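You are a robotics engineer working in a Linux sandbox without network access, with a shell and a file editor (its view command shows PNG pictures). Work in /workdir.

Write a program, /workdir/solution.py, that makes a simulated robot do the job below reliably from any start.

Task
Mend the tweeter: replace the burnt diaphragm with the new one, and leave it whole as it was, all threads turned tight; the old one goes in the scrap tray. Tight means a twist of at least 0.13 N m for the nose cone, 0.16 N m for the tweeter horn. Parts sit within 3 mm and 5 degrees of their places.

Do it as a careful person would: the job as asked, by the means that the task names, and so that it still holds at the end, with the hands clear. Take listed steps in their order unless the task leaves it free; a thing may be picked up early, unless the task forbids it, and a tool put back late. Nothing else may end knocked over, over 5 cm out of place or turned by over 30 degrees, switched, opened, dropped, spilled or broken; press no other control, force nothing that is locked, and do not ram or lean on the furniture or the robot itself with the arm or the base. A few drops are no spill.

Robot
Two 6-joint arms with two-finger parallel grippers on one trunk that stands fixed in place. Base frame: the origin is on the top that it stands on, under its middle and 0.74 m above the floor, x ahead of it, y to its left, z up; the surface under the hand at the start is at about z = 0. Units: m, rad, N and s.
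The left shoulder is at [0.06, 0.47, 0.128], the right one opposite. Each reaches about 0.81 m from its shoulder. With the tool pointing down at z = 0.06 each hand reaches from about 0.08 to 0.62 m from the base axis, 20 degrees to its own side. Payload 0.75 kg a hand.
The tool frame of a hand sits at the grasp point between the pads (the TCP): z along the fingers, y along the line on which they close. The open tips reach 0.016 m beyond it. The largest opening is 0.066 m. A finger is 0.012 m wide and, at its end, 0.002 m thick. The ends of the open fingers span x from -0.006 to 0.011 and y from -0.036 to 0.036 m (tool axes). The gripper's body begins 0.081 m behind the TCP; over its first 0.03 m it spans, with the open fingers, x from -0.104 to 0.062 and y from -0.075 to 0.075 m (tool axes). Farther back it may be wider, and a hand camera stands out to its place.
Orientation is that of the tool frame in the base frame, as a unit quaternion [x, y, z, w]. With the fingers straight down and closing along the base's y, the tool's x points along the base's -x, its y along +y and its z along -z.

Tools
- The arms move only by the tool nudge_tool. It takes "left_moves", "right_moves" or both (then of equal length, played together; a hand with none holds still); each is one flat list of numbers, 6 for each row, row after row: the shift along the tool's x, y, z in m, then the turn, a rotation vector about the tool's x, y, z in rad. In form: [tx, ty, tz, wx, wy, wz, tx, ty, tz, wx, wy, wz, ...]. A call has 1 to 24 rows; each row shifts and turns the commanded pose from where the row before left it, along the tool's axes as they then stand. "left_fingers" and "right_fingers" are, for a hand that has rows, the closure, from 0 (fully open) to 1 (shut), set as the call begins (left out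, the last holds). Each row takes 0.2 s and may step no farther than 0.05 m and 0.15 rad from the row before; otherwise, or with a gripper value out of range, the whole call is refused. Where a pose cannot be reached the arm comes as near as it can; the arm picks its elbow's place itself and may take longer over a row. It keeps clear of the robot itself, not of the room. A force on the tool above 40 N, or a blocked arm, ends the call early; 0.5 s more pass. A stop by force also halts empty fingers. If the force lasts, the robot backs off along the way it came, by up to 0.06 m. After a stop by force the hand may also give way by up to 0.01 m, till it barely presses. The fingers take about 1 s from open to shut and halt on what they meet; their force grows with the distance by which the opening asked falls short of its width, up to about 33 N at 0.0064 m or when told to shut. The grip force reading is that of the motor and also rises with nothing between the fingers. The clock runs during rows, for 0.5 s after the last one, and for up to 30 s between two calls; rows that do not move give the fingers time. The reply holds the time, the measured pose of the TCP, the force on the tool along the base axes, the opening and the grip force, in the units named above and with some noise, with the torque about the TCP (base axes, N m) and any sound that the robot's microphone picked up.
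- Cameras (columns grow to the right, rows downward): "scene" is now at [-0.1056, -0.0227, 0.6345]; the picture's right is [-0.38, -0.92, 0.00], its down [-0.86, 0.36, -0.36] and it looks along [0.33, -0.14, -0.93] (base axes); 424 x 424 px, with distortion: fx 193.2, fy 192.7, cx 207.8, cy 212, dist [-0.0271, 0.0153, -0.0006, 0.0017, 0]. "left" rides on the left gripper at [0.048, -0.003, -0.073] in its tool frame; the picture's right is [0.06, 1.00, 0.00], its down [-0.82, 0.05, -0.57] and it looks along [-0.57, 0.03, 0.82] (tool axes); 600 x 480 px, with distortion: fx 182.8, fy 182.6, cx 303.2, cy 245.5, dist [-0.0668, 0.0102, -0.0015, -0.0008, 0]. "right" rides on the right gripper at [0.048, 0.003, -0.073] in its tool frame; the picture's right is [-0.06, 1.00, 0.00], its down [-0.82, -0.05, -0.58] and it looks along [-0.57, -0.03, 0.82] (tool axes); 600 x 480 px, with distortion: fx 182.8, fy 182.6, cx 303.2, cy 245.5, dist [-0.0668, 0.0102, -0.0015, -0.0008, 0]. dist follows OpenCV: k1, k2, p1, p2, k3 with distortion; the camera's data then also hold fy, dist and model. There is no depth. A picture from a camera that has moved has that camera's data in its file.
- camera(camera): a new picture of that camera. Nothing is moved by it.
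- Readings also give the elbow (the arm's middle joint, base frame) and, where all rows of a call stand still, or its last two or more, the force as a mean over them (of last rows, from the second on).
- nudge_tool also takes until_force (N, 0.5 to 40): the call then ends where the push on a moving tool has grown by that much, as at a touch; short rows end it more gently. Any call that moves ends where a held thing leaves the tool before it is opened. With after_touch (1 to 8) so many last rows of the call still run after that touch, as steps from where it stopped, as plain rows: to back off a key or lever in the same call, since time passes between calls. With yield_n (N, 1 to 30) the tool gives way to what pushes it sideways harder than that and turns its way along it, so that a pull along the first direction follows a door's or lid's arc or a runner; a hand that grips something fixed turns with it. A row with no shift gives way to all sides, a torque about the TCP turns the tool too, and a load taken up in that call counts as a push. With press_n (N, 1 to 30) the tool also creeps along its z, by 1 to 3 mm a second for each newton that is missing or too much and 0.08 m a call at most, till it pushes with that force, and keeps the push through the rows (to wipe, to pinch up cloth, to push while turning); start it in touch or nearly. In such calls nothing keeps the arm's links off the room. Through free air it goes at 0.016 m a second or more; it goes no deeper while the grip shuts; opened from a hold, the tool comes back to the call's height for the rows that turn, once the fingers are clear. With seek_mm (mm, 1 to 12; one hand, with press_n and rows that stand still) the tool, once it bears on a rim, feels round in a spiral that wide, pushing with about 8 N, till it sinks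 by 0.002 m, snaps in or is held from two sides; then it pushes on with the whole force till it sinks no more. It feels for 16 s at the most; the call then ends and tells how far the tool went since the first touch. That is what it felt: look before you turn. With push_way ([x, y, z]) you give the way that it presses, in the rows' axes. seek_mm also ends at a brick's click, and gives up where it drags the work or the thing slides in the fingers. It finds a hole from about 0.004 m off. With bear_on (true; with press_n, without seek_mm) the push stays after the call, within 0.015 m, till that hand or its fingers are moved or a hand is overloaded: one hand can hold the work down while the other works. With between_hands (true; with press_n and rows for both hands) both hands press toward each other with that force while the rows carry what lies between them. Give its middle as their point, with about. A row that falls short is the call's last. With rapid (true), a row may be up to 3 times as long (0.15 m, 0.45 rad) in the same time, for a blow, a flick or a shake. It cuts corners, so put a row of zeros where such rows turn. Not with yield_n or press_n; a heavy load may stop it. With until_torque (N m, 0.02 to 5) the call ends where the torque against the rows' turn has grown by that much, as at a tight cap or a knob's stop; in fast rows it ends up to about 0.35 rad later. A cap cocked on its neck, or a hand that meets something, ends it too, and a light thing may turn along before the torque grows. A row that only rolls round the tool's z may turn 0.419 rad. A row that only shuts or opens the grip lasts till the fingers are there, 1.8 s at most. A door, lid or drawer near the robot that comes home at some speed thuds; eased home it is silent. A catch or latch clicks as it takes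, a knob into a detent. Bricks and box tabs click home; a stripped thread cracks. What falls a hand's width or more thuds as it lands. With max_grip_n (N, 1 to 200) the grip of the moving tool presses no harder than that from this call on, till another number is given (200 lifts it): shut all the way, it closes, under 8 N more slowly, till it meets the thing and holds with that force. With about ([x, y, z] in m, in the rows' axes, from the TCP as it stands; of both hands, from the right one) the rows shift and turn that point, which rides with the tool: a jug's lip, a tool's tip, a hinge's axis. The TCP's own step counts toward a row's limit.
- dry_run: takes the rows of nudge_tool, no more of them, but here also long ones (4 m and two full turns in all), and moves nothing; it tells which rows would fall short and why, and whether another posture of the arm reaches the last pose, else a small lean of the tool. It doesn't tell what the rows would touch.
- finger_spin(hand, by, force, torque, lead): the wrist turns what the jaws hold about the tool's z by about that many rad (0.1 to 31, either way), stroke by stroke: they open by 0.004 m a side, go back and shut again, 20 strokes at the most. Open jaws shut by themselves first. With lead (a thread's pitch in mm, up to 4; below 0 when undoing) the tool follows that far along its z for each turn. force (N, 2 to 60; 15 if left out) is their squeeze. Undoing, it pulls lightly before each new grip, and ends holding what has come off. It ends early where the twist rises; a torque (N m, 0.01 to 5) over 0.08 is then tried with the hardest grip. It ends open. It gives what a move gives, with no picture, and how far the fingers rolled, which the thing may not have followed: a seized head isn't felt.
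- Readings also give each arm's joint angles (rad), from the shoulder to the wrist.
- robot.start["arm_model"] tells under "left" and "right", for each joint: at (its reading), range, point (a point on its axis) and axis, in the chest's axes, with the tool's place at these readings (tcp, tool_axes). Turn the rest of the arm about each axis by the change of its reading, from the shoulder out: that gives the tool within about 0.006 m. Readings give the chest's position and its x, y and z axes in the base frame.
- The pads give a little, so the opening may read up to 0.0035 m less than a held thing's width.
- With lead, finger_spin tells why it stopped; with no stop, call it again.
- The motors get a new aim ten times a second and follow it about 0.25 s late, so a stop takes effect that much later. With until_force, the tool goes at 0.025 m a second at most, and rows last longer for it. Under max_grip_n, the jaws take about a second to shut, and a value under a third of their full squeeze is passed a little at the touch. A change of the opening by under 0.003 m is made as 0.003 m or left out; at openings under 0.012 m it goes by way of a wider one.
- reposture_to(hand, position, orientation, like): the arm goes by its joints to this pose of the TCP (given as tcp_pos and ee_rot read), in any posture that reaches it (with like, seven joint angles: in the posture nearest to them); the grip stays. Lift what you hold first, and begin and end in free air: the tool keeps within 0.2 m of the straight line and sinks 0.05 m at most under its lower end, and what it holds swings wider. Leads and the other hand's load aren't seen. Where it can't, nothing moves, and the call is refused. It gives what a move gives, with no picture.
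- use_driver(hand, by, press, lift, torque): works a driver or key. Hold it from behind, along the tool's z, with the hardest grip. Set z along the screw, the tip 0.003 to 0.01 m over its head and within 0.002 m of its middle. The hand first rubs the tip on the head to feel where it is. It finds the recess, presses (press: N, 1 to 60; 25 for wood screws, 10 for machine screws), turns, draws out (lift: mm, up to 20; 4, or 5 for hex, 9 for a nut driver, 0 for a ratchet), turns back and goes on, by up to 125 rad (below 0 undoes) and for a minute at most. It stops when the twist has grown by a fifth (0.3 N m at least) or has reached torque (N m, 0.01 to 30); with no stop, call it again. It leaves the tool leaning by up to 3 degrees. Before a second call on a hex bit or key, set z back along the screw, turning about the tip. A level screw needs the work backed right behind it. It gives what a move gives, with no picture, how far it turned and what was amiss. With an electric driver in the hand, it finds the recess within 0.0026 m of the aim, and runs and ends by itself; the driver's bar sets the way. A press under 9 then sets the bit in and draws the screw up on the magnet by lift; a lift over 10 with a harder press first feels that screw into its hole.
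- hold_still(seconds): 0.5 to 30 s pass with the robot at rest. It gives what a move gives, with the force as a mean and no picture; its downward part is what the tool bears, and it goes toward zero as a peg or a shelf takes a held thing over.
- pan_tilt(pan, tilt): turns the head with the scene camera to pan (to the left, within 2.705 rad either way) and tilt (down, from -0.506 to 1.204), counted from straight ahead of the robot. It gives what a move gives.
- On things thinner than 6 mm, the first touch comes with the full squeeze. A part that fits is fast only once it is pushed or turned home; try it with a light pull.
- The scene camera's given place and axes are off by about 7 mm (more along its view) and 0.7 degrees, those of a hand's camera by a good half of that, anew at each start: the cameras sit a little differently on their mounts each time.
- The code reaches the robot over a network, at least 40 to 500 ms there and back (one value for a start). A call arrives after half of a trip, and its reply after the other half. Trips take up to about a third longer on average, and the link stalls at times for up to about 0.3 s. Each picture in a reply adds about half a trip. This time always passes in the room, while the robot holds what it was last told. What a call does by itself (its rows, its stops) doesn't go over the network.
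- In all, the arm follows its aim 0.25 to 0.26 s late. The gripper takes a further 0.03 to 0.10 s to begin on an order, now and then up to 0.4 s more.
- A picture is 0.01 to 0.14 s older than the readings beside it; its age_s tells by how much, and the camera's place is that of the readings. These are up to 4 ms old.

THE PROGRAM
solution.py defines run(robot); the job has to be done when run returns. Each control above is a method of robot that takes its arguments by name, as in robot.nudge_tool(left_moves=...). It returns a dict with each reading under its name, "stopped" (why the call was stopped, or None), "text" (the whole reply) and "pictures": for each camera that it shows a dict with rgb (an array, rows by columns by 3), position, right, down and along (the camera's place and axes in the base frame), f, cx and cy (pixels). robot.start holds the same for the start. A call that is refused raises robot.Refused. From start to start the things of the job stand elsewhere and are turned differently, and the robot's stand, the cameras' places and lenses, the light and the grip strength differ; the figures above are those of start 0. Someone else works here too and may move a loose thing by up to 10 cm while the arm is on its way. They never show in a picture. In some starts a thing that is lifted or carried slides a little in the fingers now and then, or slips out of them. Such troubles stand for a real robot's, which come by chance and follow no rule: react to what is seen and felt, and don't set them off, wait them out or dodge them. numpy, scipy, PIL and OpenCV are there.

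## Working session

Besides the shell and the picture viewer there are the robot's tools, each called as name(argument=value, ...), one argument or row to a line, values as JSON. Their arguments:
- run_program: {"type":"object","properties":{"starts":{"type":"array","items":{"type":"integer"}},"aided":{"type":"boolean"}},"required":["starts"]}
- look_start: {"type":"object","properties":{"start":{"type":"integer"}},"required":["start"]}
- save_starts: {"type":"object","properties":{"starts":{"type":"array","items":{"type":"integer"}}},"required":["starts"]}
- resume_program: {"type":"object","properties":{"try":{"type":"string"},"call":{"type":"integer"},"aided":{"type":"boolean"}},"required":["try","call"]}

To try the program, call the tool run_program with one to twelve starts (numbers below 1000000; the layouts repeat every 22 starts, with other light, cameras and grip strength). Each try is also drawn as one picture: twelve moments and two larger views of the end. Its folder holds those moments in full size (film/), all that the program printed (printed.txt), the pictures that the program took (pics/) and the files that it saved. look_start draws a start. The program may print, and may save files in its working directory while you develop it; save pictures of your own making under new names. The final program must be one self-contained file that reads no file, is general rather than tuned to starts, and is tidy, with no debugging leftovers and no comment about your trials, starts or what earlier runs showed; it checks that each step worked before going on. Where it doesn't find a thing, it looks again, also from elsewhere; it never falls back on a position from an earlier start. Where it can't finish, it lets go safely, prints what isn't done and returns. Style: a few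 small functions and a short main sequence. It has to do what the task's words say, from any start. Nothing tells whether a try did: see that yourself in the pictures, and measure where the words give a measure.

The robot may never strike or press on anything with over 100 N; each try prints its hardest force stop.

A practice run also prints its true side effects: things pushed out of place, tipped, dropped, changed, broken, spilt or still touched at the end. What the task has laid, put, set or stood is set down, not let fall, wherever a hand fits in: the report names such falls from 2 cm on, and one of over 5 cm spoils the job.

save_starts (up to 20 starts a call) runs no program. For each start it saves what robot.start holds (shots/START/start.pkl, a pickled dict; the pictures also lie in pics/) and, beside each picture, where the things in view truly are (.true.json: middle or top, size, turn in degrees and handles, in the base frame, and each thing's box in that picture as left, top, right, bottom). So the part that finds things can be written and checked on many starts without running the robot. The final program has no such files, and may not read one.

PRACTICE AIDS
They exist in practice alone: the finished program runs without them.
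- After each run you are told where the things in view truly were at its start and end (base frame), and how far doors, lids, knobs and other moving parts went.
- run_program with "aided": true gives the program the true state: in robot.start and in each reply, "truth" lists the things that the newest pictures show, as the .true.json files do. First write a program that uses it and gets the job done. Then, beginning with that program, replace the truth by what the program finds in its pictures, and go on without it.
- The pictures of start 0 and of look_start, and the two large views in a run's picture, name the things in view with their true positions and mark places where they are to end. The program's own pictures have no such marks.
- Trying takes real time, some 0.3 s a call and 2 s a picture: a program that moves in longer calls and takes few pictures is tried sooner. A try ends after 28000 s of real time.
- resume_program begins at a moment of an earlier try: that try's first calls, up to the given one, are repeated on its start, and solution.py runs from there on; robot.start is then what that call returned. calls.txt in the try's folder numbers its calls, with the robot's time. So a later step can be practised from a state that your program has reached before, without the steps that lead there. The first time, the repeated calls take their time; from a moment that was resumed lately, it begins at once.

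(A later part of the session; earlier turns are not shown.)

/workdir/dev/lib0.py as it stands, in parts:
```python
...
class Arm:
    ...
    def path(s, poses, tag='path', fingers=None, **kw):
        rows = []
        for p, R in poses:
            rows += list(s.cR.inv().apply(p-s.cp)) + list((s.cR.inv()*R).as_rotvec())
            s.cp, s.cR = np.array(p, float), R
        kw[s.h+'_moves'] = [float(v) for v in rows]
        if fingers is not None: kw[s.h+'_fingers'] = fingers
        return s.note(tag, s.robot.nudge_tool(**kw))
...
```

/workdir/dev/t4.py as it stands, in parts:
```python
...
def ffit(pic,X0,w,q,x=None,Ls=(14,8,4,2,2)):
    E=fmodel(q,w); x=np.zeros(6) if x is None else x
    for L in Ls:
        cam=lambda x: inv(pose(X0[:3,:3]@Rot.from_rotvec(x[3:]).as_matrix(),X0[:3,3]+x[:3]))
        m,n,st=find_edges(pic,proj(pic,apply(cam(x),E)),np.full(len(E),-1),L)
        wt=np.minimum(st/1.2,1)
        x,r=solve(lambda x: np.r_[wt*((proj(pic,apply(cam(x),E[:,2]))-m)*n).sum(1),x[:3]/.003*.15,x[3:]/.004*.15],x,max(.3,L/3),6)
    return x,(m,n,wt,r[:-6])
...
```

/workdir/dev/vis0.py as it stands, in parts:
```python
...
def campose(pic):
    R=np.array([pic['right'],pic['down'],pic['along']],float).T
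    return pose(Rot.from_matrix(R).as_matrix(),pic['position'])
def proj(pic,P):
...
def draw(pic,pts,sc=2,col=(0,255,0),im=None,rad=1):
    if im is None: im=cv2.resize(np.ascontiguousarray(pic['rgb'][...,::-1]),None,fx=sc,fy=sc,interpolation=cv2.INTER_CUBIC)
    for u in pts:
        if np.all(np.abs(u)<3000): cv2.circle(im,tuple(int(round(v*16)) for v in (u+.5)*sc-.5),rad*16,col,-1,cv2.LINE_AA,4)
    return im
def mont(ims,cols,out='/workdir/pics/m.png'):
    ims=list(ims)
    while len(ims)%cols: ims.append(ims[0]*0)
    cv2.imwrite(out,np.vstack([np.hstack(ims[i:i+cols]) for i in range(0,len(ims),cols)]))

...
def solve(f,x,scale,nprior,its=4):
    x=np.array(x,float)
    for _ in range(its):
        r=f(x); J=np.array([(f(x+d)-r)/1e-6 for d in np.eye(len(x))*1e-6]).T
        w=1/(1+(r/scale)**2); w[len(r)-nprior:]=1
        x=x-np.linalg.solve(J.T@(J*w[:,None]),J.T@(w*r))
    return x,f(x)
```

```bash
cd /workdir/dev; sed -i 's/np.full(len(E),-1),L)/np.full(len(E),1),L)/' t4.py; time python3 t4.py
```

```text
{'z': 0.01612, 'xb': 0.00848, 'xc': -0.00369, 't': 0.00137, 'y': 0.00156, 'b': 0.20858, 'c': 0.40227, 'a': 0.15253, 'd': -0.012} 0.17938561989397578
{'z': 0.01638, 'xb': 0.00897, 'xc': -0.00145, 't': 0.00089, 'y': 0.00074, 'b': 0.20484, 'c': 0.41901, 'a': 0.292, 'd': 0.06156} 0.11927706898213983
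{'z': 0.01577, 'xb': 0.00921, 'xc': -0.00059, 't': 0.00161, 'y': 0.00027, 'b': 0.20643, 'c': 0.41449, 'a': 0.33848, 'd': 0.08578} 0.07774841388616949
{'z': 0.01542, 'xb': 0.00927, 'xc': -0.00049, 't': 0.00161, 'y': 0.00021, 'b': 0.20511, 'c': 0.41761, 'a': 0.35032, 'd': 0.09198} 0.06577102096219259
{'z': 0.01525, 'xb': 0.00929, 'xc': -0.00047, 't': 0.00159, 'y': 0.00019, 'b': 0.20433, 'c': 0.41999, 'a': 0.35273, 'd': 0.09325} 0.06478166129554293
{'z': 0.01517, 'xb': 0.00929, 'xc': -0.00046, 't': 0.00159, 'y': 0.00019, 'b': 0.20449, 'c': 0.41957, 'a': 0.35334, 'd': 0.09359} 0.06504165794207589
{'z': 0.01513, 'xb': 0.0093, 'xc': -0.00046, 't': 0.00156, 'y': 0.00019, 'b': 0.20401, 'c': 0.42112, 'a': 0.35349, 'd': 0.09371} 0.06653104639105781
{'z': 0.01512, 'xb': 0.0093, 'xc': -0.00047, 't': 0.00157, 'y': 0.00019, 'b': 0.20405, 'c': 0.42091, 'a': 0.35353, 'd': 0.09375} 0.06540309212692218
mean [-0.   -0.12  0.03 -0.19  2.99 -1.79] sd [2.97 2.8  5.22 3.45 6.56 6.7 ] max [ 6.2  9.2 26.6 10.8 25.1 33. ]
[1.0, 1.0, 0.97, 1.0, 0.97, 1.0, 0.79, 1.0, 0.97, 1.0, 1.0, 1.0, 1.0, 1.0, 0.88, 1.0, 1.0, 1.0, 1.0, 1.0, 1.0, 0.97, 1.0, 1.0, 1.0, 1.0, 1.0, 1.0, 1.0, 1.0, 1.0, 1.0, 1.0, 1.0, 1.0, 1.0, 0.97, 1.0, 1.0, 0.94, 1.0, 1.0, 1.0, 1.0, 0.85, 1.0, 1.0, 1.0]
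0 [[ 2.83 -1.45  4.87  2.07 -3.18 -2.43]
 [ 2.9  -1.5   5.    1.1  -2.75 -2.44]
 [ 2.71 -1.3   4.8   3.9  -5.   -2.26]
 [ 2.76 -1.3   4.11  6.81 -4.95 -1.05]
 [ 2.99 -1.02  4.81 -1.17 -6.65  0.  ]
 [ 2.86 -1.36  4.85  1.57 -4.29 -3.18]]
   roll axis [ 1.15 -1.7  -0.13 -2.1 ] 0.17
1 [[ 0.79  0.54 -1.35 -1.57  3.14  6.45]
 [ 0.84  0.41 -1.28 -1.67  4.75  7.19]
 [ 0.42  0.79 -0.97  1.56  0.71  8.26]
 [ 0.36  0.92 -1.44  4.38 -1.09  9.27]
 [ 0.71  0.71 -1.6  -0.37  2.12  8.49]
 [ 0.86  0.55 -1.46 -1.84  3.36  6.49]]
   roll axis [-0.48  1.02  2.29 -2.74] 0.1
5 [[ -6.19   0.84  -4.92   2.61  -9.01   2.17]
 [ -6.01   0.84  -4.76   0.6   -8.91   1.87]
 [ -6.1    0.95  -4.16  -1.12  -9.96   2.21]
 [ -5.92   0.57  -5.57   3.25  -5.43   3.6 ]
 [ -5.89   0.96  -4.87  -1.16 -10.55   0.49]
 [ -6.04   0.77  -5.29   1.22  -9.42  -1.32]]
   roll axis [-7.38  0.38  2.44 -2.4 ] 0.15
real	0m4.779s
user	0m5.486s
sys	0m0.304s
```

```bash
cd /workdir
cat > dev/core.py <<'EOF'
import numpy as np, cv2
from scipy.spatial.transform import Rotation as Rot

# ---------------------------------------------------------------- geometry
def pose(R, p):
    T = np.eye(4)
    T[:3, :3], T[:3, 3] = R, p
    return T
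def inv(T): return pose(T[:3, :3].T, -T[:3, :3].T @ T[:3, 3])
def rot(v): return Rot.from_rotvec(v).as_matrix()
def rotvec(R): return Rot.from_matrix(R).as_rotvec()
def apply(T, P): return np.asarray(P) @ T[:3, :3].T + T[:3, 3]
def moved(T, x): return pose(rot(x[3:6]) @ T[:3, :3], T[:3, 3] + x[:3])
def upright(p, yaw=0.): return pose(rot([0, 0, yaw]), p)
def down(p, yaw=0.): return pose(rot([0, 0, yaw]) @ np.diag([-1., 1, -1]), p)
def yaw_of(T): return np.arctan2(-T[0, 1], T[1, 1])
def arcs(r, z, n=36):
    a = (np.arange(n * 5) + .5) * 2 * np.pi / (n * 5)
    return np.c_[r * np.cos(a), r * np.sin(a), np.full(n * 5, z)].reshape(n, 5, 3)
def segs(a, b, n):
    t = (np.arange(n * 5) + .5) / (n * 5)
    return (np.array(a) + t[:, None] * (np.array(b) - a)).reshape(n, 5, 3)

class Picture:
    def __init__(s, pic):
        s.pic, s.rgb = pic, pic['rgb']
        s.img = cv2.GaussianBlur(np.sqrt(s.rgb.astype(np.float32) + 4), (0, 0), 0.7)
        s.stated = pose(Rot.from_matrix(np.array([pic['right'], pic['down'], pic['along']]).T).as_matrix(), pic['position'])
        s.cam = s.stated
    def project(s, P, cam=None):
        P, c = apply(inv(s.cam if cam is None else cam), P), s.pic
        z = np.maximum(P[..., 2], 1e-3); x, y = P[..., 0] / z, P[..., 1] / z
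        k1, k2, p1, p2, k3 = c['dist']; r = np.minimum(x * x + y * y, 9); k = 1 + k1 * r + k2 * r * r + k3 * r ** 3
        return np.stack([c['f'] * (x * k + 2 * p1 * x * y + p2 * (r + 2 * x * x)) + c['cx'],
                         c['fy'] * (y * k + p1 * (r + 2 * y * y) + 2 * p2 * x * y) + c['cy']], -1)
    def sample(s, uv, img=None):
        img = s.img if img is None else img
        shape = uv.shape[:-1]; uv = uv.reshape(shape[0], -1, 2).astype(np.float32)
        return cv2.remap(img, uv[..., 0], uv[..., 1], cv2.INTER_CUBIC, borderMode=cv2.BORDER_REPLICATE).reshape(shape + img.shape[2:])
    def edges(s, uv, sign, reach):
        t = uv[:, -1] - uv[:, 0]
        n = np.c_[-t[:, 1], t[:, 0]] / (np.linalg.norm(t, axis=1, keepdims=True) + 1e-9)
        d = np.arange(-reach - 1, reach + 1.01, .5)
        prof = s.sample(uv[:, :, None] + d[:, None] * n[:, None, None]).mean(1)
        g, d = prof[:, 2:] - prof[:, :-2], d[1:-1]
        lum = g.mean(-1); hue = np.linalg.norm(g - lum[..., None], axis=-1)
        e = np.where(sign[:, None] == 0, np.hypot(lum, 1.5 * hue), np.maximum(lum * sign[:, None], 0))
        peak = np.zeros_like(e, bool); peak[:, 1:-1] = (e[:, 1:-1] >= e[:, 2:]) & (e[:, 1:-1] > e[:, :-2])
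        i, k = np.arange(len(e)), np.argmax(peak * e * np.exp(-(d / reach) ** 2), 1).clip(1, len(d) - 2)
        a, b, c = e[i, k - 1], e[i, k], e[i, k + 1]
        ok = peak[i, k] & (uv[:, 2] > 3).all(1) & (uv[:, 2] < np.array(s.rgb.shape[1::-1]) - 4).all(1)
        off = np.where(ok, d[k] + .25 * (a - c) / np.minimum(a - 2 * b + c, -1e-6), 0)
        return uv[:, 2] + off[:, None] * n, n, np.where(ok, b, 0)

def fit(pic, image_of, sign, full, sigma, x=None, reaches=(6, 4, 2, 2)):
    """Fit parameters x so that the pieces image_of(x) lie on edges. Returns x and the share that does."""
    x = np.zeros(len(sigma)) if x is None else np.array(x, float)
    sigma = np.array(sigma)
    for reach in reaches:
        m, n, strength = pic.edges(image_of(x), sign, reach)
        w = np.minimum(strength / full, 1)
        miss = lambda x: ((image_of(x)[:, 2] - m) * n).sum(1)
        r = miss(x)
        J = np.array([(miss(x + d) - r) / 1e-6 for d in np.eye(len(x)) * 1e-6]).T
        for _ in range(4):
            k = w ** 2 / (1 + (r / max(.4, reach / 4)) ** 2) / .4 ** 2
            dx = -np.linalg.solve(J.T @ (J * k[:, None]) + np.diag(sigma ** -2), J.T @ (k * r) + x / sigma ** 2)
            x, r = x + dx, r + J @ dx
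    return x, float(np.mean(w * np.exp(-(r / .8) ** 2)))

def finger_edges(width):
    y, z = width / 2, .0155
    near, far, corner = np.array([.0079, y + .0002, z]), np.array([-.0019, y + .0002, z]), np.array([.0079, y + .0016, z])
    back, inner = np.array([.204, .421, -1]), np.array([-.3535, .094, -1])
    e = np.vstack([segs(corner + .03 * back, corner + .0015 * back, 6), segs(.85 * near + .15 * far, .85 * far + .15 * near, 3),
                   segs(far + .0016 * inner, far + .04 * inner, 8)])
    return np.vstack([e, (e * [1, -1, 1])[:, ::-1]])

def behind_fingers(pic, tool, width, uv):
    mask = np.zeros(pic.rgb.shape[:2], np.uint8)
    for e in np.split(pic.project(apply(tool, finger_edges(width)[:, 2])), 2):
        ends = [e[0] + 8 * (e[0] - e[5])], e, [e[-1] + 8 * (e[-1] - e[9])]
        cv2.fillPoly(mask, [np.vstack(ends).astype(np.int32)], 255)
    return pic.sample(uv[:, None], cv2.dilate(mask, np.ones((11, 11), np.uint8)))[:, 0] > 0

def behind(eye, P, T, r, z0, z1):
    """Which points P a cylinder with pose T hides from the eye."""
    eye, P = apply(inv(T), eye), apply(inv(T), P)
    t = (np.linspace(z0, z1, 12)[:, None] - P[:, 2]) / (eye[2] - P[:, 2])
    q = P[:, :2] + t[..., None] * (eye[:2] - P[:, :2])
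    return ((t > .005) & (t < 1) & (np.linalg.norm(q, axis=-1) < r)).any(0)

BOARD = (.08, .0625, .0125)
def tweeter_edges(eye):
    a, b, z = BOARD
    c = [[a, b, z], [-a, b, z], [-a, -b, z], [a, -b, z]]
    E = [segs(c[i - 1], c[i], 12) for i in range(4)] + [arcs(.0426, .034), arcs(.040, .0358)]
    sign = np.concatenate([np.full(len(e), k) for e, k in zip(E, (0, 0, 0, 0, 1, -1))])
    E = np.vstack(E); P = E[:, 2]
    ok = np.where(sign == 0, ~behind(eye, P, np.eye(4), .046, z, .04), P[:, :2] @ eye[:2] < .05 * .0426)
    return E[ok], sign[ok]

def fit_tweeter(pic, tool, X, W, width, solids, extra=None, sigma=(.002, .012), starts=(np.zeros(6),), reaches=(6, 4, 2, 2)):
    eye = (tool @ X)[:3, 3]
    E, sign = tweeter_edges(apply(inv(W), eye))
    E = apply(W, E)
    ok = ~np.any([behind(eye, E[:, 2], *s) for s in solids] + [np.zeros(len(E), bool)], 0)
    E, sign = E[ok], sign[ok]
    if extra is not None:
        E, sign = np.vstack([E, apply(W, extra)]), np.r_[sign, np.ones(len(extra))]
    pic.cam = tool @ X
    uv = pic.project(E[:, 2])
    ok = ~behind_fingers(pic, tool, width, uv) & (uv > 4).all(1) & (uv < [595, 475]).all(1)
    E, sign = E[ok], sign[ok]
    if len(E) < 12: return tool, 0, E
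    x, q = max((fit(pic, lambda x: pic.project(E, moved(tool, x) @ X), sign, np.where(sign == 0, .2, .6), np.repeat(sigma, 3), x, reaches) for x in starts), key=lambda f: f[1])
    pic.cam = moved(tool, x) @ X
    return moved(tool, x), q, E

def fit_mount(pic, X, width):
    E = finger_edges(width)
    tries = [np.r_[a, 0, b, 0, 0, 0] for a in (-.005, 0, .005) for b in (-.005, 0, .005)]
    x, q = max((fit(pic, lambda x: pic.project(E, moved(X, x)), np.ones(len(E)), 1.2, [.008] * 3 + [.006] * 3, x, (12, 6, 3, 2, 2)) for x in tries), key=lambda f: f[1])
    return x, q
EOF
cat > dev/arm.py <<'EOF'
import pickle
LOG = open('log.txt', 'w'); DATA = []
def log(*a):
    print(*[np.round(v, 4) if isinstance(v, (np.ndarray, float)) else v for v in a], file=LOG, flush=True)
class Arm:
    def __init__(s, robot, side):
        s.robot, s.side = robot, side
        s.take(robot.start, True)
        s.error = np.zeros(6)
        s.X = inv(s.read) @ Picture(robot.start['pictures'][side]).stated
    def take(s, r, reset=False):
        s.reply, h = r, s.side
        s.read = pose(Rot.from_quat(r[h + '_ee_rot']).as_matrix(), r[h + '_tcp_pos'])
        s.width, s.force = r[h + '_gripper_width'], np.array(r[h + '_contact_force'])
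        if reset or r['stopped']: s.aim = s.read
        return r
    @property
    def tool(s): return moved(s.read, s.error)
    def note(s, tag):
        r, h = s.reply, s.side
        p = apply(inv(pose(np.eye(3), s.W[:3, 3])), s.tool[:3, 3]) if hasattr(s, 'W') else s.tool[:3, 3]
        log(f"#{s.robot._n if 0 else ''}{tag} t{r['t']} {h[0]} p", np.round(p * 1000, 1), 'lag', np.round((s.read - s.aim)[:3, 3] * 1000, 1), 'tilt', np.round(np.degrees(s.tool[:2, 2]), 1), 'yaw', round(np.degrees(yaw_of(s.tool))), 'F', r[h + '_contact_force'], 'Tz', r[h + '_wrist_torque'][2], 'w', round(s.width * 1000, 1), r[h + '_gripper_force'], r['stopped'] or '')
    def play(s, poses, fingers=None, tag='play', **kw):
        for i in range(0, len(poses), 24):
            rows = []
            for T in poses[i:i + 24]:
                d = inv(s.aim) @ T
                rows += [*d[:3, 3], *rotvec(d[:3, :3])]
                s.aim = T
            kw[s.side + '_moves'] = [float(v) for v in rows]
            if fingers is not None: kw[s.side + '_fingers'] = float(fingers)
            r = s.take(s.robot.nudge_tool(**kw)); s.note(tag)
            if r['stopped']: break
        return r
    def line(s, goal, step=.03):
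        goal = moved(goal, -s.error)
        d = np.r_[(goal - s.aim)[:3, 3], rotvec(goal[:3, :3] @ s.aim[:3, :3].T)]
        n = int(max(1, np.ceil(np.linalg.norm(d[:3]) / step), np.ceil(np.linalg.norm(d[3:]) / .14)))
        return [moved(s.aim, d * i / n) for i in range(1, n + 1)]
    def go(s, goal, step=.03, **kw): return s.play(s.line(goal, step), tag='go', **kw)
    def settle(s, goal, tol=.0007, tries=3, **kw):
        for _ in range(tries):
            poses = s.line(goal)
            for k in range(12):
                a, ph = .006 * (1 - k / 12), k * np.pi / 2
                poses.append(moved(poses[-k - 1], np.r_[a * np.cos(ph), a * np.sin(ph), .7 * a * np.cos(ph + 2.3), 0, 0, 0]))
            s.play(poses + [poses[-13]] * 2, tag='settle', **kw)
            s.aim = s.read
            if np.linalg.norm((s.tool - goal)[:2, 3]) < tol and abs((s.tool - goal)[2, 3]) < 2 * tol: break
    def grip(s, f, **kw): return s.play([s.aim], f, tag='grip', **kw)
    def spin(s, **kw):
        r = s.take(s.robot.finger_spin(hand=s.side, **kw), True); s.note(f'spin{kw}')
        log('   ', {k: v for k, v in r.items() if not k.startswith(('left', 'right', 'chest', 'head', 'truth', 'text', 'pictures'))})
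        s.truth(r)
        return r
    def truth(s, r=None):
        log('    truth', [(t['name'][-9:], t['centre'], t['yaw'], t['tilt']) for t in (r or s.reply).get('truth', []) if t['name'].split()[-1] in ('magnet', 'horn', 'cone', 'bush', 'diaphragm')])
    def picture(s, tag=''):
        r = s.robot.camera(camera=s.side)
        pic = Picture(r['pictures'][s.side])
        s.read = pic.stated @ inv(s.X0) if hasattr(s, 'X0') else s.read
        pic.cam = s.tool @ s.X
        DATA.append(dict(tag=tag, pic=pic.pic, read=s.read, tool=s.tool, X=s.X, width=s.width, truth=r.get('truth'), reply={k: v for k, v in s.reply.items() if k != 'pictures'}, W=getattr(s, 'W', None), side=s.side))
        return pic
    def correct(s, tool):
        s.error = np.r_[(tool - s.read)[:3, 3], rotvec(tool[:3, :3] @ s.read[:3, :3].T)]
    def look(s, solids=(), extra=None, tag='', **kw):
        pic = s.picture(tag)
        tool, q, E = fit_tweeter(pic, s.tool, s.X, s.W, s.width, solids, extra, **kw)
        e0 = s.error
        if q > .4: s.correct(tool)
        DATA[-1].update(tool=s.tool, q=q)
        log('LOOK', len(DATA) - 1, tag, 'q', round(q, 2), len(E), 'err', np.round(s.error[:3] * 1000, 1), np.round(np.degrees(s.error[3:]), 2), 'change', np.round((s.error - e0)[:3] * 1000, 1), np.round(np.degrees((s.error - e0)[3:]), 2), 'at', np.round((s.tool - s.W)[:3, 3] * 1000, 1))
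        return pic
def save(): pickle.dump(DATA, open('data.pkl', 'wb'))
def first_look(A):
    W = A.W; c = W[:3, 3]
    A.go(down(c + [0, 0, .22])); A.play([A.aim] * 2)
    pic = A.picture('mount'); A.X0 = inv(A.read) @ pic.stated
    x, q = fit_mount(pic, A.X0, A.width); A.X = moved(A.X0, x); log('mount', x * 1000, q)
    A.settle(down(c + [0, 0, .165]), tries=1)
    horn = [(W, .0305, .04, .094)]
    starts = [np.r_[a, b, 0, 0, 0, 0] for a in np.arange(-2, 3) * .006 for b in np.arange(-2, 3) * .006]
    A.look(horn, arcs(.0244, .094), sigma=(.02, .1), starts=starts, reaches=(10, 6, 4, 3, 2, 2))
    A.settle(down(c + [0, 0, .13]), tries=1)
    A.look(horn, arcs(.0244, .094))
def setup(robot):
    T = {t['name']: t for t in robot.start['truth']}
    L, A = Arm(robot, 'left'), Arm(robot, 'right')
    A.W = L.W = upright(np.array(T['tweeter magnet']['centre']) * [1, 1, 0], np.radians(T['tweeter magnet']['yaw']))
    return T, L, A
EOF
cat > dev/e1.py <<'EOF'
def run(robot):
    T, L, A = setup(robot)
    W = A.W; c = W[:3, 3]
    L.go(down([0.25, 0.33, 0.24]))
    first_look(A)
    horn = [(W, .0305, .04, .094)]
    A.settle(down(c + [0, 0, .115]))
    A.look(horn, arcs(.0244, .094))
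    A.settle(down(c + [0, 0, .082]))
    A.look(horn, arcs(.0244, .094))
    A.grip(1, max_grip_n=15)
    A.look(horn, arcs(.0244, .094))
    for i in range(6):
        r = A.spin(by=-6.28, lead=-1.5, force=20); log(r['text'][-600:] if i == 0 else '')
        A.look(horn)
        if A.width < .058: break
    save()
EOF
cat dev/core.py dev/arm.py dev/e1.py > solution.py
```

```text
(no output)
```

run_program(
  starts=[1],
  aided=true,
)

```text
start 1: the program ran to its end; ended at 355 s after 27 calls; force stops 0; side effects: none; picture: runs/006_start1/film.png
truly, at the start (base frame, m): tweeter magnet middle [0.163, -0.052, 0.037], turned -88.0 degrees; new diaphragm middle [0.089, 0.118, 0.016], turned 59.0 degrees; brass bush middle [0.163, -0.052, 0.06], turned -88.0 degrees; nose cone middle [0.163, -0.052, 0.082], turned -88.0 degrees; tweeter horn middle [0.163, -0.052, 0.067], turned -88.0 degrees; burnt diaphragm middle [0.163, -0.052, 0.047], turned -88.0 degrees; scrap top [0.18, -0.279, 0.004], turned -121.0 degrees; tweeter leaflet middle [0.393, -0.022, 0.133], turned -83.0 degrees; peg board middle [0.171, 0.165, 0.008], turned -94.0 degrees; scrap tray middle [0.18, -0.279, 0.014], turned -121.0 degrees; blue t-shirt middle [0.367, 0.428, 0.044], its own corners (two of the hem, then the upper outer ends) [[0.359, 0.522, 0.003], [0.386, 0.418, 0.002], [0.239, 0.509, 0.012], [0.427, 0.497, 0.001]], the middle of its top edge [0.336, 0.318, 0.005], 12% lying open
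truly, at the end (base frame, m): tweeter magnet middle [0.164, -0.049, 0.037], turned -88.0 degrees; new diaphragm middle [0.089, 0.118, 0.016], turned 59.0 degrees; brass bush middle [0.164, -0.049, 0.06], turned -88.0 degrees; nose cone middle [0.164, -0.049, 0.082], turned -88.0 degrees; tweeter horn middle [0.164, -0.049, 0.072], turned -157.0 degrees; burnt diaphragm middle [0.164, -0.049, 0.047], turned -88.0 degrees; scrap top [0.18, -0.279, 0.004], turned -121.0 degrees; tweeter leaflet middle [0.393, -0.022, 0.133], turned -83.0 degrees; peg board middle [0.171, 0.165, 0.008], turned -94.0 degrees; scrap tray middle [0.18, -0.279, 0.014], turned -121.0 degrees; blue t-shirt middle [0.367, 0.428, 0.044], its own corners (two of the hem, then the upper outer ends) [[0.359, 0.522, 0.003], [0.386, 0.418, 0.002], [0.239, 0.509, 0.012], [0.427, 0.497, 0.001]], the middle of its top edge [0.336, 0.318, 0.005], 12% lying open
```

```bash
cd /workdir; cat $(ls -d runs/* | tail -1)/log.txt
```

```text
#go t2.9 l p [ 88.2 382.  239.2] lag [ 1.2  0.  -0.8] tilt [-0.2 -0.6] yaw 0 F [4.0, -3.2, 2.0] Tz 0.04 w 66.0 0.1 
#go t6.5 r p [  1.2  -3.6 216.5] lag [ 1.2 -3.6 -3.5] tilt [ 0.6 -0.9] yaw 0 F [-1.3, -6.6, -2.0] Tz 0.08 w 66.0 0.1 
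#play t7.8 r p [  1.5  -3.1 216.5] lag [ 1.5 -3.1 -3.5] tilt [ 0.6 -0.9] yaw 0 F [-1.3, -6.3, -3.0] Tz 0.03 w 66.0 0.1 
mount [-0.7209  0.3517 -0.6839 -6.9645 -0.9191  4.5573] 0.9814
#settle t12.1 r p [  1.5  -0.9 158.4] lag [ 1.5 -0.9 -6.6] tilt [ 0.6 -1.1] yaw 0 F [0.1, 0.8, 0.4] Tz 0.0 w 66.0 0.2 
LOOK 1  q 0.88 116 err [ 1.7 -2.3 -0.7] [-0.8  -0.45  1.6 ] change [ 1.7 -2.3 -0.7] [-0.8  -0.45  1.6 ] at [  3.3  -3.4 157.6]
#settle t16.2 r p [  0.5  -0.5 128.9] lag [ 0.5 -0.5 -1.1] tilt [ 0.2 -0.3] yaw 0 F [0.5, 0.4, -0.4] Tz 0.02 w 66.0 0.0 
LOOK 2  q 0.85 106 err [ 1.7 -2.5 -1.1] [-0.76 -0.36  1.64] change [ 0.  -0.2 -0.4] [0.04 0.1  0.04] at [  0.8  -0.8 128.5]
#settle t20.2 r p [-4.00e-01 -1.00e-01  1.16e+02] lag [-0.4 -0.1  1. ] tilt [-0.1  0.3] yaw 0 F [0.5, -2.6, -0.1] Tz -0.06 w 66.0 0.0 
LOOK 3  q 0.82 103 err [ 1.8 -2.5 -1.3] [-0.82 -0.32  1.68] change [ 0.1 -0.  -0.1] [-0.06  0.04  0.04] at [-2.000e-01 -1.000e-01  1.158e+02]
#settle t24.4 r p [-0.1  0.8 81.8] lag [-0.1  0.8 -0.2] tilt [-0.3 -0.1] yaw 0 F [1.7, 4.1, 0.2] Tz 0.01 w 66.0 0.0 
#settle t28.1 r p [ 0.1  0.  82.9] lag [0.1 0.  0.9] tilt [0.3 0.3] yaw 0 F [0.2, 2.1, 0.7] Tz -0.03 w 66.0 0.1 
LOOK 4  q 0.71 96 err [ 1.5 -2.5 -1.4] [-0.73 -0.2   1.78] change [-0.3 -0.  -0.1] [0.09 0.12 0.1 ] at [ 0.1 -0.2 82.6]
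#grip t29.9 r p [-0.1  0.3 82.8] lag [0.1 0.3 0. ] tilt [0.2 0.4] yaw 0 F [-0.8, -1.9, -0.4] Tz -0.03 w 55.8 12.9 
LOOK 5  q 0.73 89 err [ 1.5 -2.5 -1.3] [-0.81 -0.23  1.78] change [0. 0. 0.] [-0.08 -0.03 -0.  ] at [ 0.1  0.1 82.7]
#spin{'by': -6.28, 'lead': -1.5, 'force': 20} t95.1 r p [-0.5  3.3 71.8] lag [0. 0. 0.] tilt [ 0.9 -0.7] yaw -106 F [0.9, 0.6, 0.1] Tz 0.0 w 66.0 0.0 
    {'stopped': None, 't': 95.1, 'fingers rolled': -5.358, 'strokes': 5}
    truth [('er magnet', [0.163, -0.05, 0.037], -89.0, 0), ('diaphragm', [0.089, 0.118, 0.016], 59.0, 0), ('rass bush', [0.163, -0.05, 0.06], -89.0, 0), ('nose cone', [0.163, -0.05, 0.082], -89.0, 0), ('eter horn', [0.163, -0.05, 0.069], -143.0, 0), ('diaphragm', [0.163, -0.05, 0.047], -89.0, 0)]
-0.415, 0.0, 1.948, 0.014, 1.604, 0.616]
left_elbow: [0.0061, 0.5092, 0.427]
right_tcp_pos: [0.161, -0.0462, 0.0731]
right_ee_rot: [0.81, 0.586, 0.005, 0.003]
right_contact_force: [0.9, 0.6, 0.1]
right_mean force: [0.7, 0.7, 0.21]
right_wrist_torque: [-0.07, 0.07, 0.0]
right_gripper_width: 0.066
right_gripper_force: 0.0
right_joint angles: [1.342, 0.349, 0.0, 1.621, -0.012, 1.168, -3.046]
right_elbow: [0.096, -0.3161, 0.3899]
chest position: [0.0002, -0.0001, 0.128]
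chest axes: [[1.0, 0.0, 0.0], [0.0, 1.0, 0.0], [0.0, 0.0, 1.0]]
head pan, tilt: [-0.269, 1.152]
fingers rolled: -5.358
strokes: 5
LOOK 6  q 0.78 57 err [ 2.1 -3.7 -2.1] [-1.37 -0.56  2.01] change [ 0.6 -1.2 -0.7] [-0.56 -0.33  0.23] at [ 0.3  2.2 71.3]
#spin{'by': -6.28, 'lead': -1.5, 'force': 20} t146.7 r p [ 0.4  3.9 71.7] lag [0. 0. 0.] tilt [ 1.7 -0.7] yaw 80 F [0.8, 1.2, 0.1] Tz 0.01 w 65.7 0.0 
    {'stopped': None, 't': 146.7, 'fingers rolled': -6.283, 'strokes': 4}
    truth [('er magnet', [0.163, -0.05, 0.037], -89.0, 0), ('diaphragm', [0.089, 0.118, 0.016], 59.0, 0), ('rass bush', [0.163, -0.05, 0.06], -89.0, 0), ('nose cone', [0.163, -0.05, 0.082], -89.0, 0), ('eter horn', [0.163, -0.05, 0.07], -143.0, 0), ('diaphragm', [0.163, -0.05, 0.047], -89.0, 0)]

LOOK 7  q 0.67 60 err [ 1.9 -4.3 -2.3] [-0.99 -0.13  1.94] change [-0.3 -0.6 -0.2] [ 0.38  0.43 -0.08] at [ 0.7  3.  71.4]
#spin{'by': -6.28, 'lead': -1.5, 'force': 20} t201.8 r p [-1.6  1.7 60.4] lag [0. 0. 0.] tilt [ 1.7 -0.5] yaw 120 F [-0.1, 1.6, 0.1] Tz 0.06 w 66.0 0.1 
    {'stopped': None, 't': 201.8, 'fingers rolled': -6.283, 'strokes': 4}
    truth [('er magnet', [0.163, -0.05, 0.037], -89.0, 0), ('diaphragm', [0.089, 0.118, 0.016], 59.0, 0), ('rass bush', [0.163, -0.05, 0.06], -89.0, 0), ('nose cone', [0.163, -0.05, 0.082], -89.0, 0), ('eter horn', [0.163, -0.05, 0.072], -142.0, 0), ('diaphragm', [0.163, -0.05, 0.047], -89.0, 0)]

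LOOK 8  q 0.76 55 err [ 1.9 -4.9 -2. ] [-0.69 -0.38  1.9 ] change [ 0.1 -0.6  0.2] [ 0.3  -0.25 -0.04] at [-0.9  1.  60.7]
#spin{'by': -6.28, 'lead': -1.5, 'force': 20} t274.3 r p [-1.5 -0.8 56.4] lag [0. 0. 0.] tilt [ 2.3 -1.2] yaw -142 F [0.3, 1.9, 0.1] Tz 0.04 w 66.0 0.0 
    {'stopped': None, 't': 274.3, 'fingers rolled': -6.283, 'strokes': 5}
    truth [('er magnet', [0.164, -0.049, 0.037], -88.0, 0), ('diaphragm', [0.089, 0.118, 0.016], 59.0, 0), ('rass bush', [0.164, -0.049, 0.06], -88.0, 0), ('nose cone', [0.164, -0.049, 0.082], -88.0, 0), ('eter horn', [0.164, -0.049, 0.072], -149.0, 0), ('diaphragm', [0.164, -0.049, 0.047], -88.0, 0)]

LOOK 9  q 0.8 57 err [ 1.8 -5.  -2. ] [-1.24 -0.22  1.9 ] change [-0.1 -0.1  0.1] [-0.55  0.16  0.01] at [-1.2 -0.6 56.4]
#spin{'by': -6.28, 'lead': -1.5, 'force': 20} t321.1 r p [-0.7  1.2 67.7] lag [0. 0. 0.] tilt [ 2.6 -1.5] yaw -143 F [0.3, 4.0, 0.4] Tz 0.03 w 66.0 0.0 
    {'stopped': None, 't': 321.1, 'fingers rolled': -6.283, 'strokes': 3}
    truth [('er magnet', [0.164, -0.049, 0.037], -88.0, 0), ('diaphragm', [0.089, 0.118, 0.016], 59.0, 0), ('rass bush', [0.164, -0.049, 0.06], -88.0, 0), ('nose cone', [0.164, -0.049, 0.082], -88.0, 0), ('eter horn', [0.164, -0.049, 0.072], -157.0, 0), ('diaphragm', [0.164, -0.049, 0.047], -88.0, 0)]

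LOOK 10  q 0.86 61 err [ 2.  -5.  -1.9] [-1.17 -0.29  1.87] change [0.2 0.  0.1] [ 0.07 -0.07 -0.04] at [-0.3  1.2 67.8]
#spin{'by': -6.28, 'lead': -1.5, 'force': 20} t354.7 r p [ 0.6  2.5 70.2] lag [0. 0. 0.] tilt [ 3.  -1.7] yaw -145 F [0.6, 1.9, -0.3] Tz 0.02 w 65.7 0.1 
    {'stopped': None, 't': 354.7, 'fingers rolled': -6.283, 'strokes': 3}
    truth [('er magnet', [0.164, -0.049, 0.037], -88.0, 0), ('diaphragm', [0.089, 0.118, 0.016], 59.0, 0), ('rass bush', [0.164, -0.049, 0.06], -88.0, 0), ('nose cone', [0.164, -0.049, 0.082], -88.0, 0), ('eter horn', [0.164, -0.049, 0.072], -157.0, 0), ('diaphragm', [0.164, -0.049, 0.047], -88.0, 0)]

LOOK 11  q 0.85 59 err [ 1.8 -5.1 -1.9] [-1.21 -0.26  1.85] change [-0.2 -0.1 -0. ] [-0.04  0.03 -0.02] at [ 0.9  2.7 70.3]
```

```bash
cd /workdir; cat > dev/show.py <<'EOF'
import sys, pickle, glob
sys.path.insert(0,'/workdir/dev')
from core import *
from vis0 import draw, mont
# show.py run cols scale crop idx...
run=sys.argv[1]; run=sorted(glob.glob(f'/workdir/runs/{run}*'))[-1]
D=pickle.load(open(run+'/data.pkl','rb')); cols=int(sys.argv[2]); sc=float(sys.argv[3]); x0,y0,x1,y1=map(int,sys.argv[4].split(','))
ims=[]
for k in (map(int,sys.argv[5:]) if len(sys.argv)>5 else range(len(D))):
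    d=D[k]; pic=Picture(d['pic']); pic.cam=d['tool']@d['X']
    pts=pic.project(apply(d['W'],tweeter_edges(apply(inv(d['W']),pic.cam[:3,3]))[0][::2,2])) if d.get('W') is not None else []
    im=draw(d['pic'],pts,sc)
    for u in d.get('marks',[]): im=draw(d['pic'],u,sc,(255,0,255),im)
    im=im[int(y0*sc):int(y1*sc),int(x0*sc):int(x1*sc)].copy(); cv2.putText(im,f"{k} {d['tag']}",(3,14),0,.5,(0,255,255),1); ims.append(im)
mont(ims,cols)
EOF
python3 dev/show.py 006 3 1.3 100,0,500,380 3 4 5 6 9 11
```

```text
(no output)
```

View /workdir/pics/m.png

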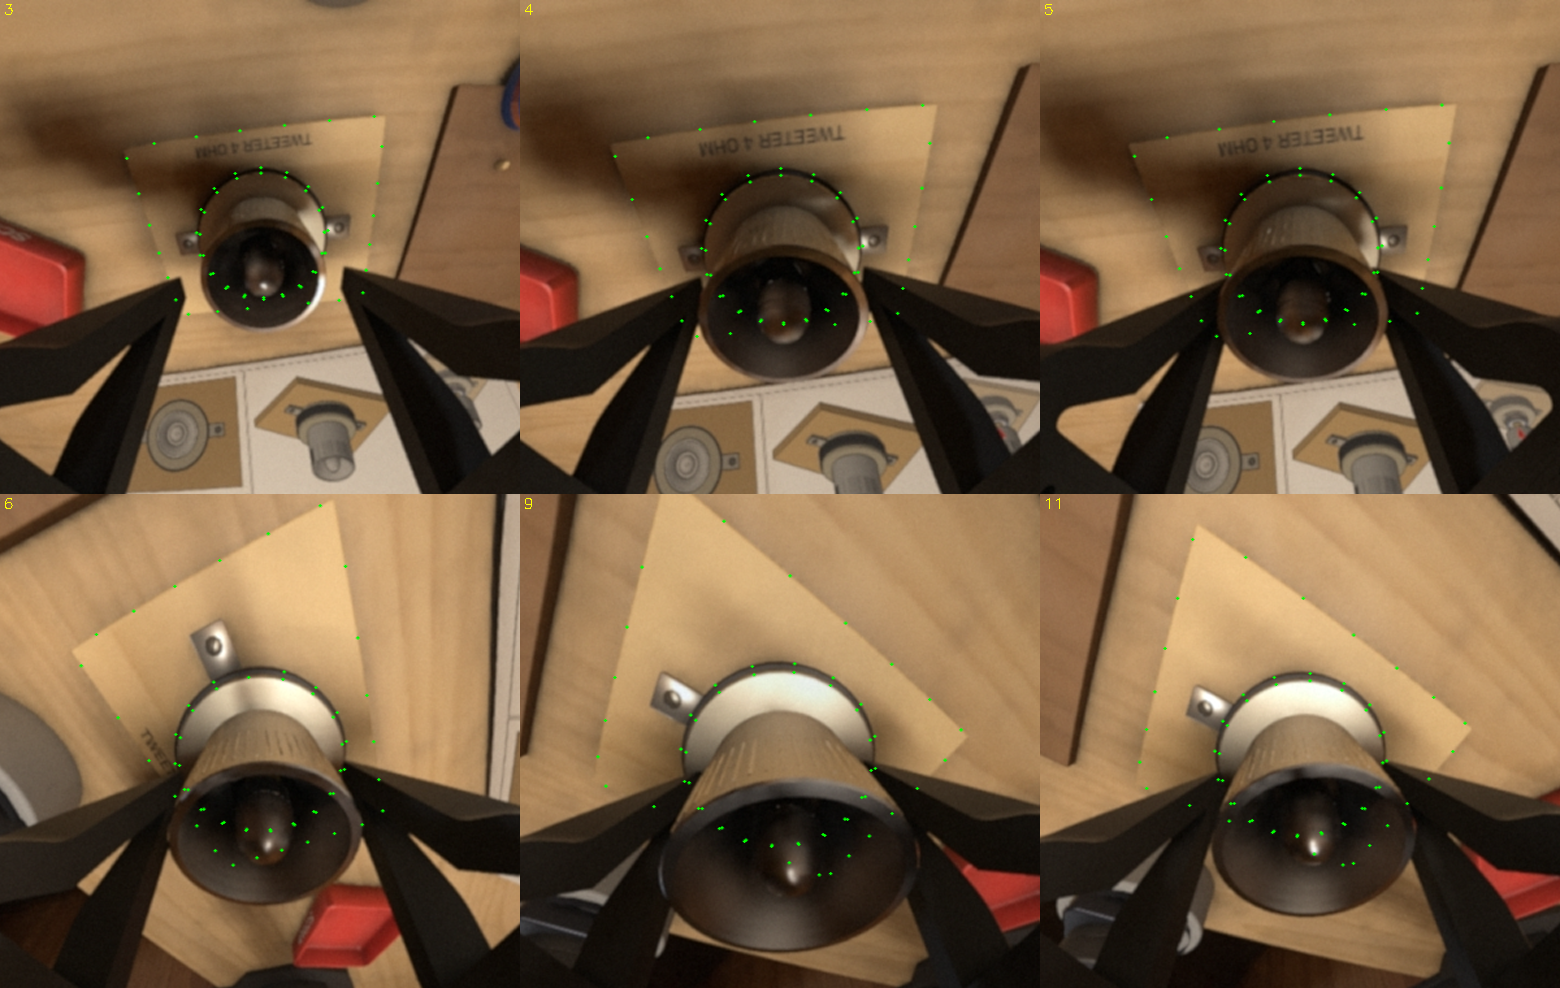

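```bash
cd /workdir; cat >> dev/arm.py <<'EOF'
def q6(A): return A.reply[A.side + '_joint angles'][6]
def closure(w): return float(np.clip(1 - w / .066, 0, 1))
def roll(A, by, step=.4, wait=0, **kw):
    n = int(np.ceil(abs(by) / step))
    return A.play([A.aim] * wait + [A.aim @ upright([0, 0, 0], by * i / n) for i in range(1, n + 1)], tag=f'roll{by:.2f}', **kw)
def shift(A, d, n=1, **kw):
    return A.play([moved(A.aim, np.r_[d, 0, 0, 0] * i / n) for i in range(1, n + 1)], tag=f'shift{d}', **kw)
def undo(A, z, dia, strokes, grip, solids):
    c = A.W[:3, 3]
    roll(A, 2.85 - q6(A), fingers=closure(dia + .014))
    for i in range(strokes):
        A.settle(down(c + [0, 0, z], yaw_of(A.tool)), tol=.001, tries=2)
        A.look(solids, tag='stroke')
        A.grip(1, max_grip_n=grip)
        roll(A, -2.85 - q6(A)); A.truth()
        shift(A, [0, 0, .008], 2); A.truth()
        if i == strokes - 1: break
        shift(A, [0, 0, -.008], 2)
        roll(A, 2.85 - q6(A), wait=3, fingers=closure(dia + .014))
EOF
cat > dev/e2.py <<'EOF'
def run(robot):
    T, L, A = setup(robot)
    W = A.W; c = W[:3, 3]
    L.go(down([0.25, 0.33, 0.24]))
    first_look(A)
    horn = [(W, .0305, .04, .099)]
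    A.settle(down(c + [0, 0, .082]), tries=1)
    log(robot.dry_run(right_moves=[0, 0, 0, 0, 0, 2.85 - q6(A)] + [0, 0, 0, 0, 0, -.3] * 19)['text'])
    undo(A, .082, .056, 4, 15, horn)
    A.look(horn, tag='off')
    shift(A, [0, 0, .012], 3); A.look(horn, tag='up'); A.truth()
    save()
EOF
cat dev/core.py dev/arm.py dev/e2.py > solution.py
```

```text
(no output)
```

run_program(
  starts=[15],
  aided=true,
)

```text
start 15: the program ran to its end; ended at 75 s after 40 calls; force stops 0; side effects: tw horn is still touched; picture: runs/007_start15/film.png
truly, at the start (base frame, m): tweeter magnet middle [0.139, -0.022, 0.037], turned -78.0 degrees; new diaphragm middle [0.18, 0.228, 0.016], turned -3.0 degrees; nose cone middle [0.139, -0.022, 0.082], turned -78.0 degrees; tweeter horn middle [0.139, -0.022, 0.067], turned -78.0 degrees; scrap top [0.205, -0.218, 0.004], turned -123.0 degrees; tweeter leaflet middle [0.401, 0.068, 0.133], turned -91.0 degrees; scrap tray middle [0.205, -0.218, 0.014], turned -123.0 degrees; peg board middle [0.15, 0.223, 0.008], turned -60.0 degrees; blue t-shirt middle [0.367, 0.528, 0.044], its own corners (two of the hem, then the upper outer ends) [[0.359, 0.622, 0.003], [0.386, 0.518, 0.002], [0.239, 0.609, 0.012], [0.427, 0.597, 0.001]], the middle of its top edge [0.336, 0.418, 0.005], 12% lying open
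truly, at the end (base frame, m): tweeter magnet middle [0.137, -0.034, 0.037], turned -79.0 degrees; new diaphragm middle [0.18, 0.228, 0.016], turned -3.0 degrees; nose cone middle [0.137, -0.034, 0.082], turned -79.0 degrees; tweeter horn middle [0.137, -0.037, 0.082], turned 25.0 degrees; burnt diaphragm middle [0.137, -0.034, 0.047], turned -79.0 degrees; scrap top [0.205, -0.218, 0.004], turned -123.0 degrees; scrap tray middle [0.205, -0.218, 0.014], turned -123.0 degrees; peg board middle [0.15, 0.223, 0.008], turned -60.0 degrees; tweeter leaflet middle [0.401, 0.068, 0.133], turned -91.0 degrees; blue t-shirt middle [0.367, 0.528, 0.044], its own corners (two of the hem, then the upper outer ends) [[0.359, 0.622, 0.003], [0.386, 0.518, 0.002], [0.239, 0.609, 0.012], [0.427, 0.597, 0.001]], the middle of its top edge [0.336, 0.418, 0.005], 12% lying open
```

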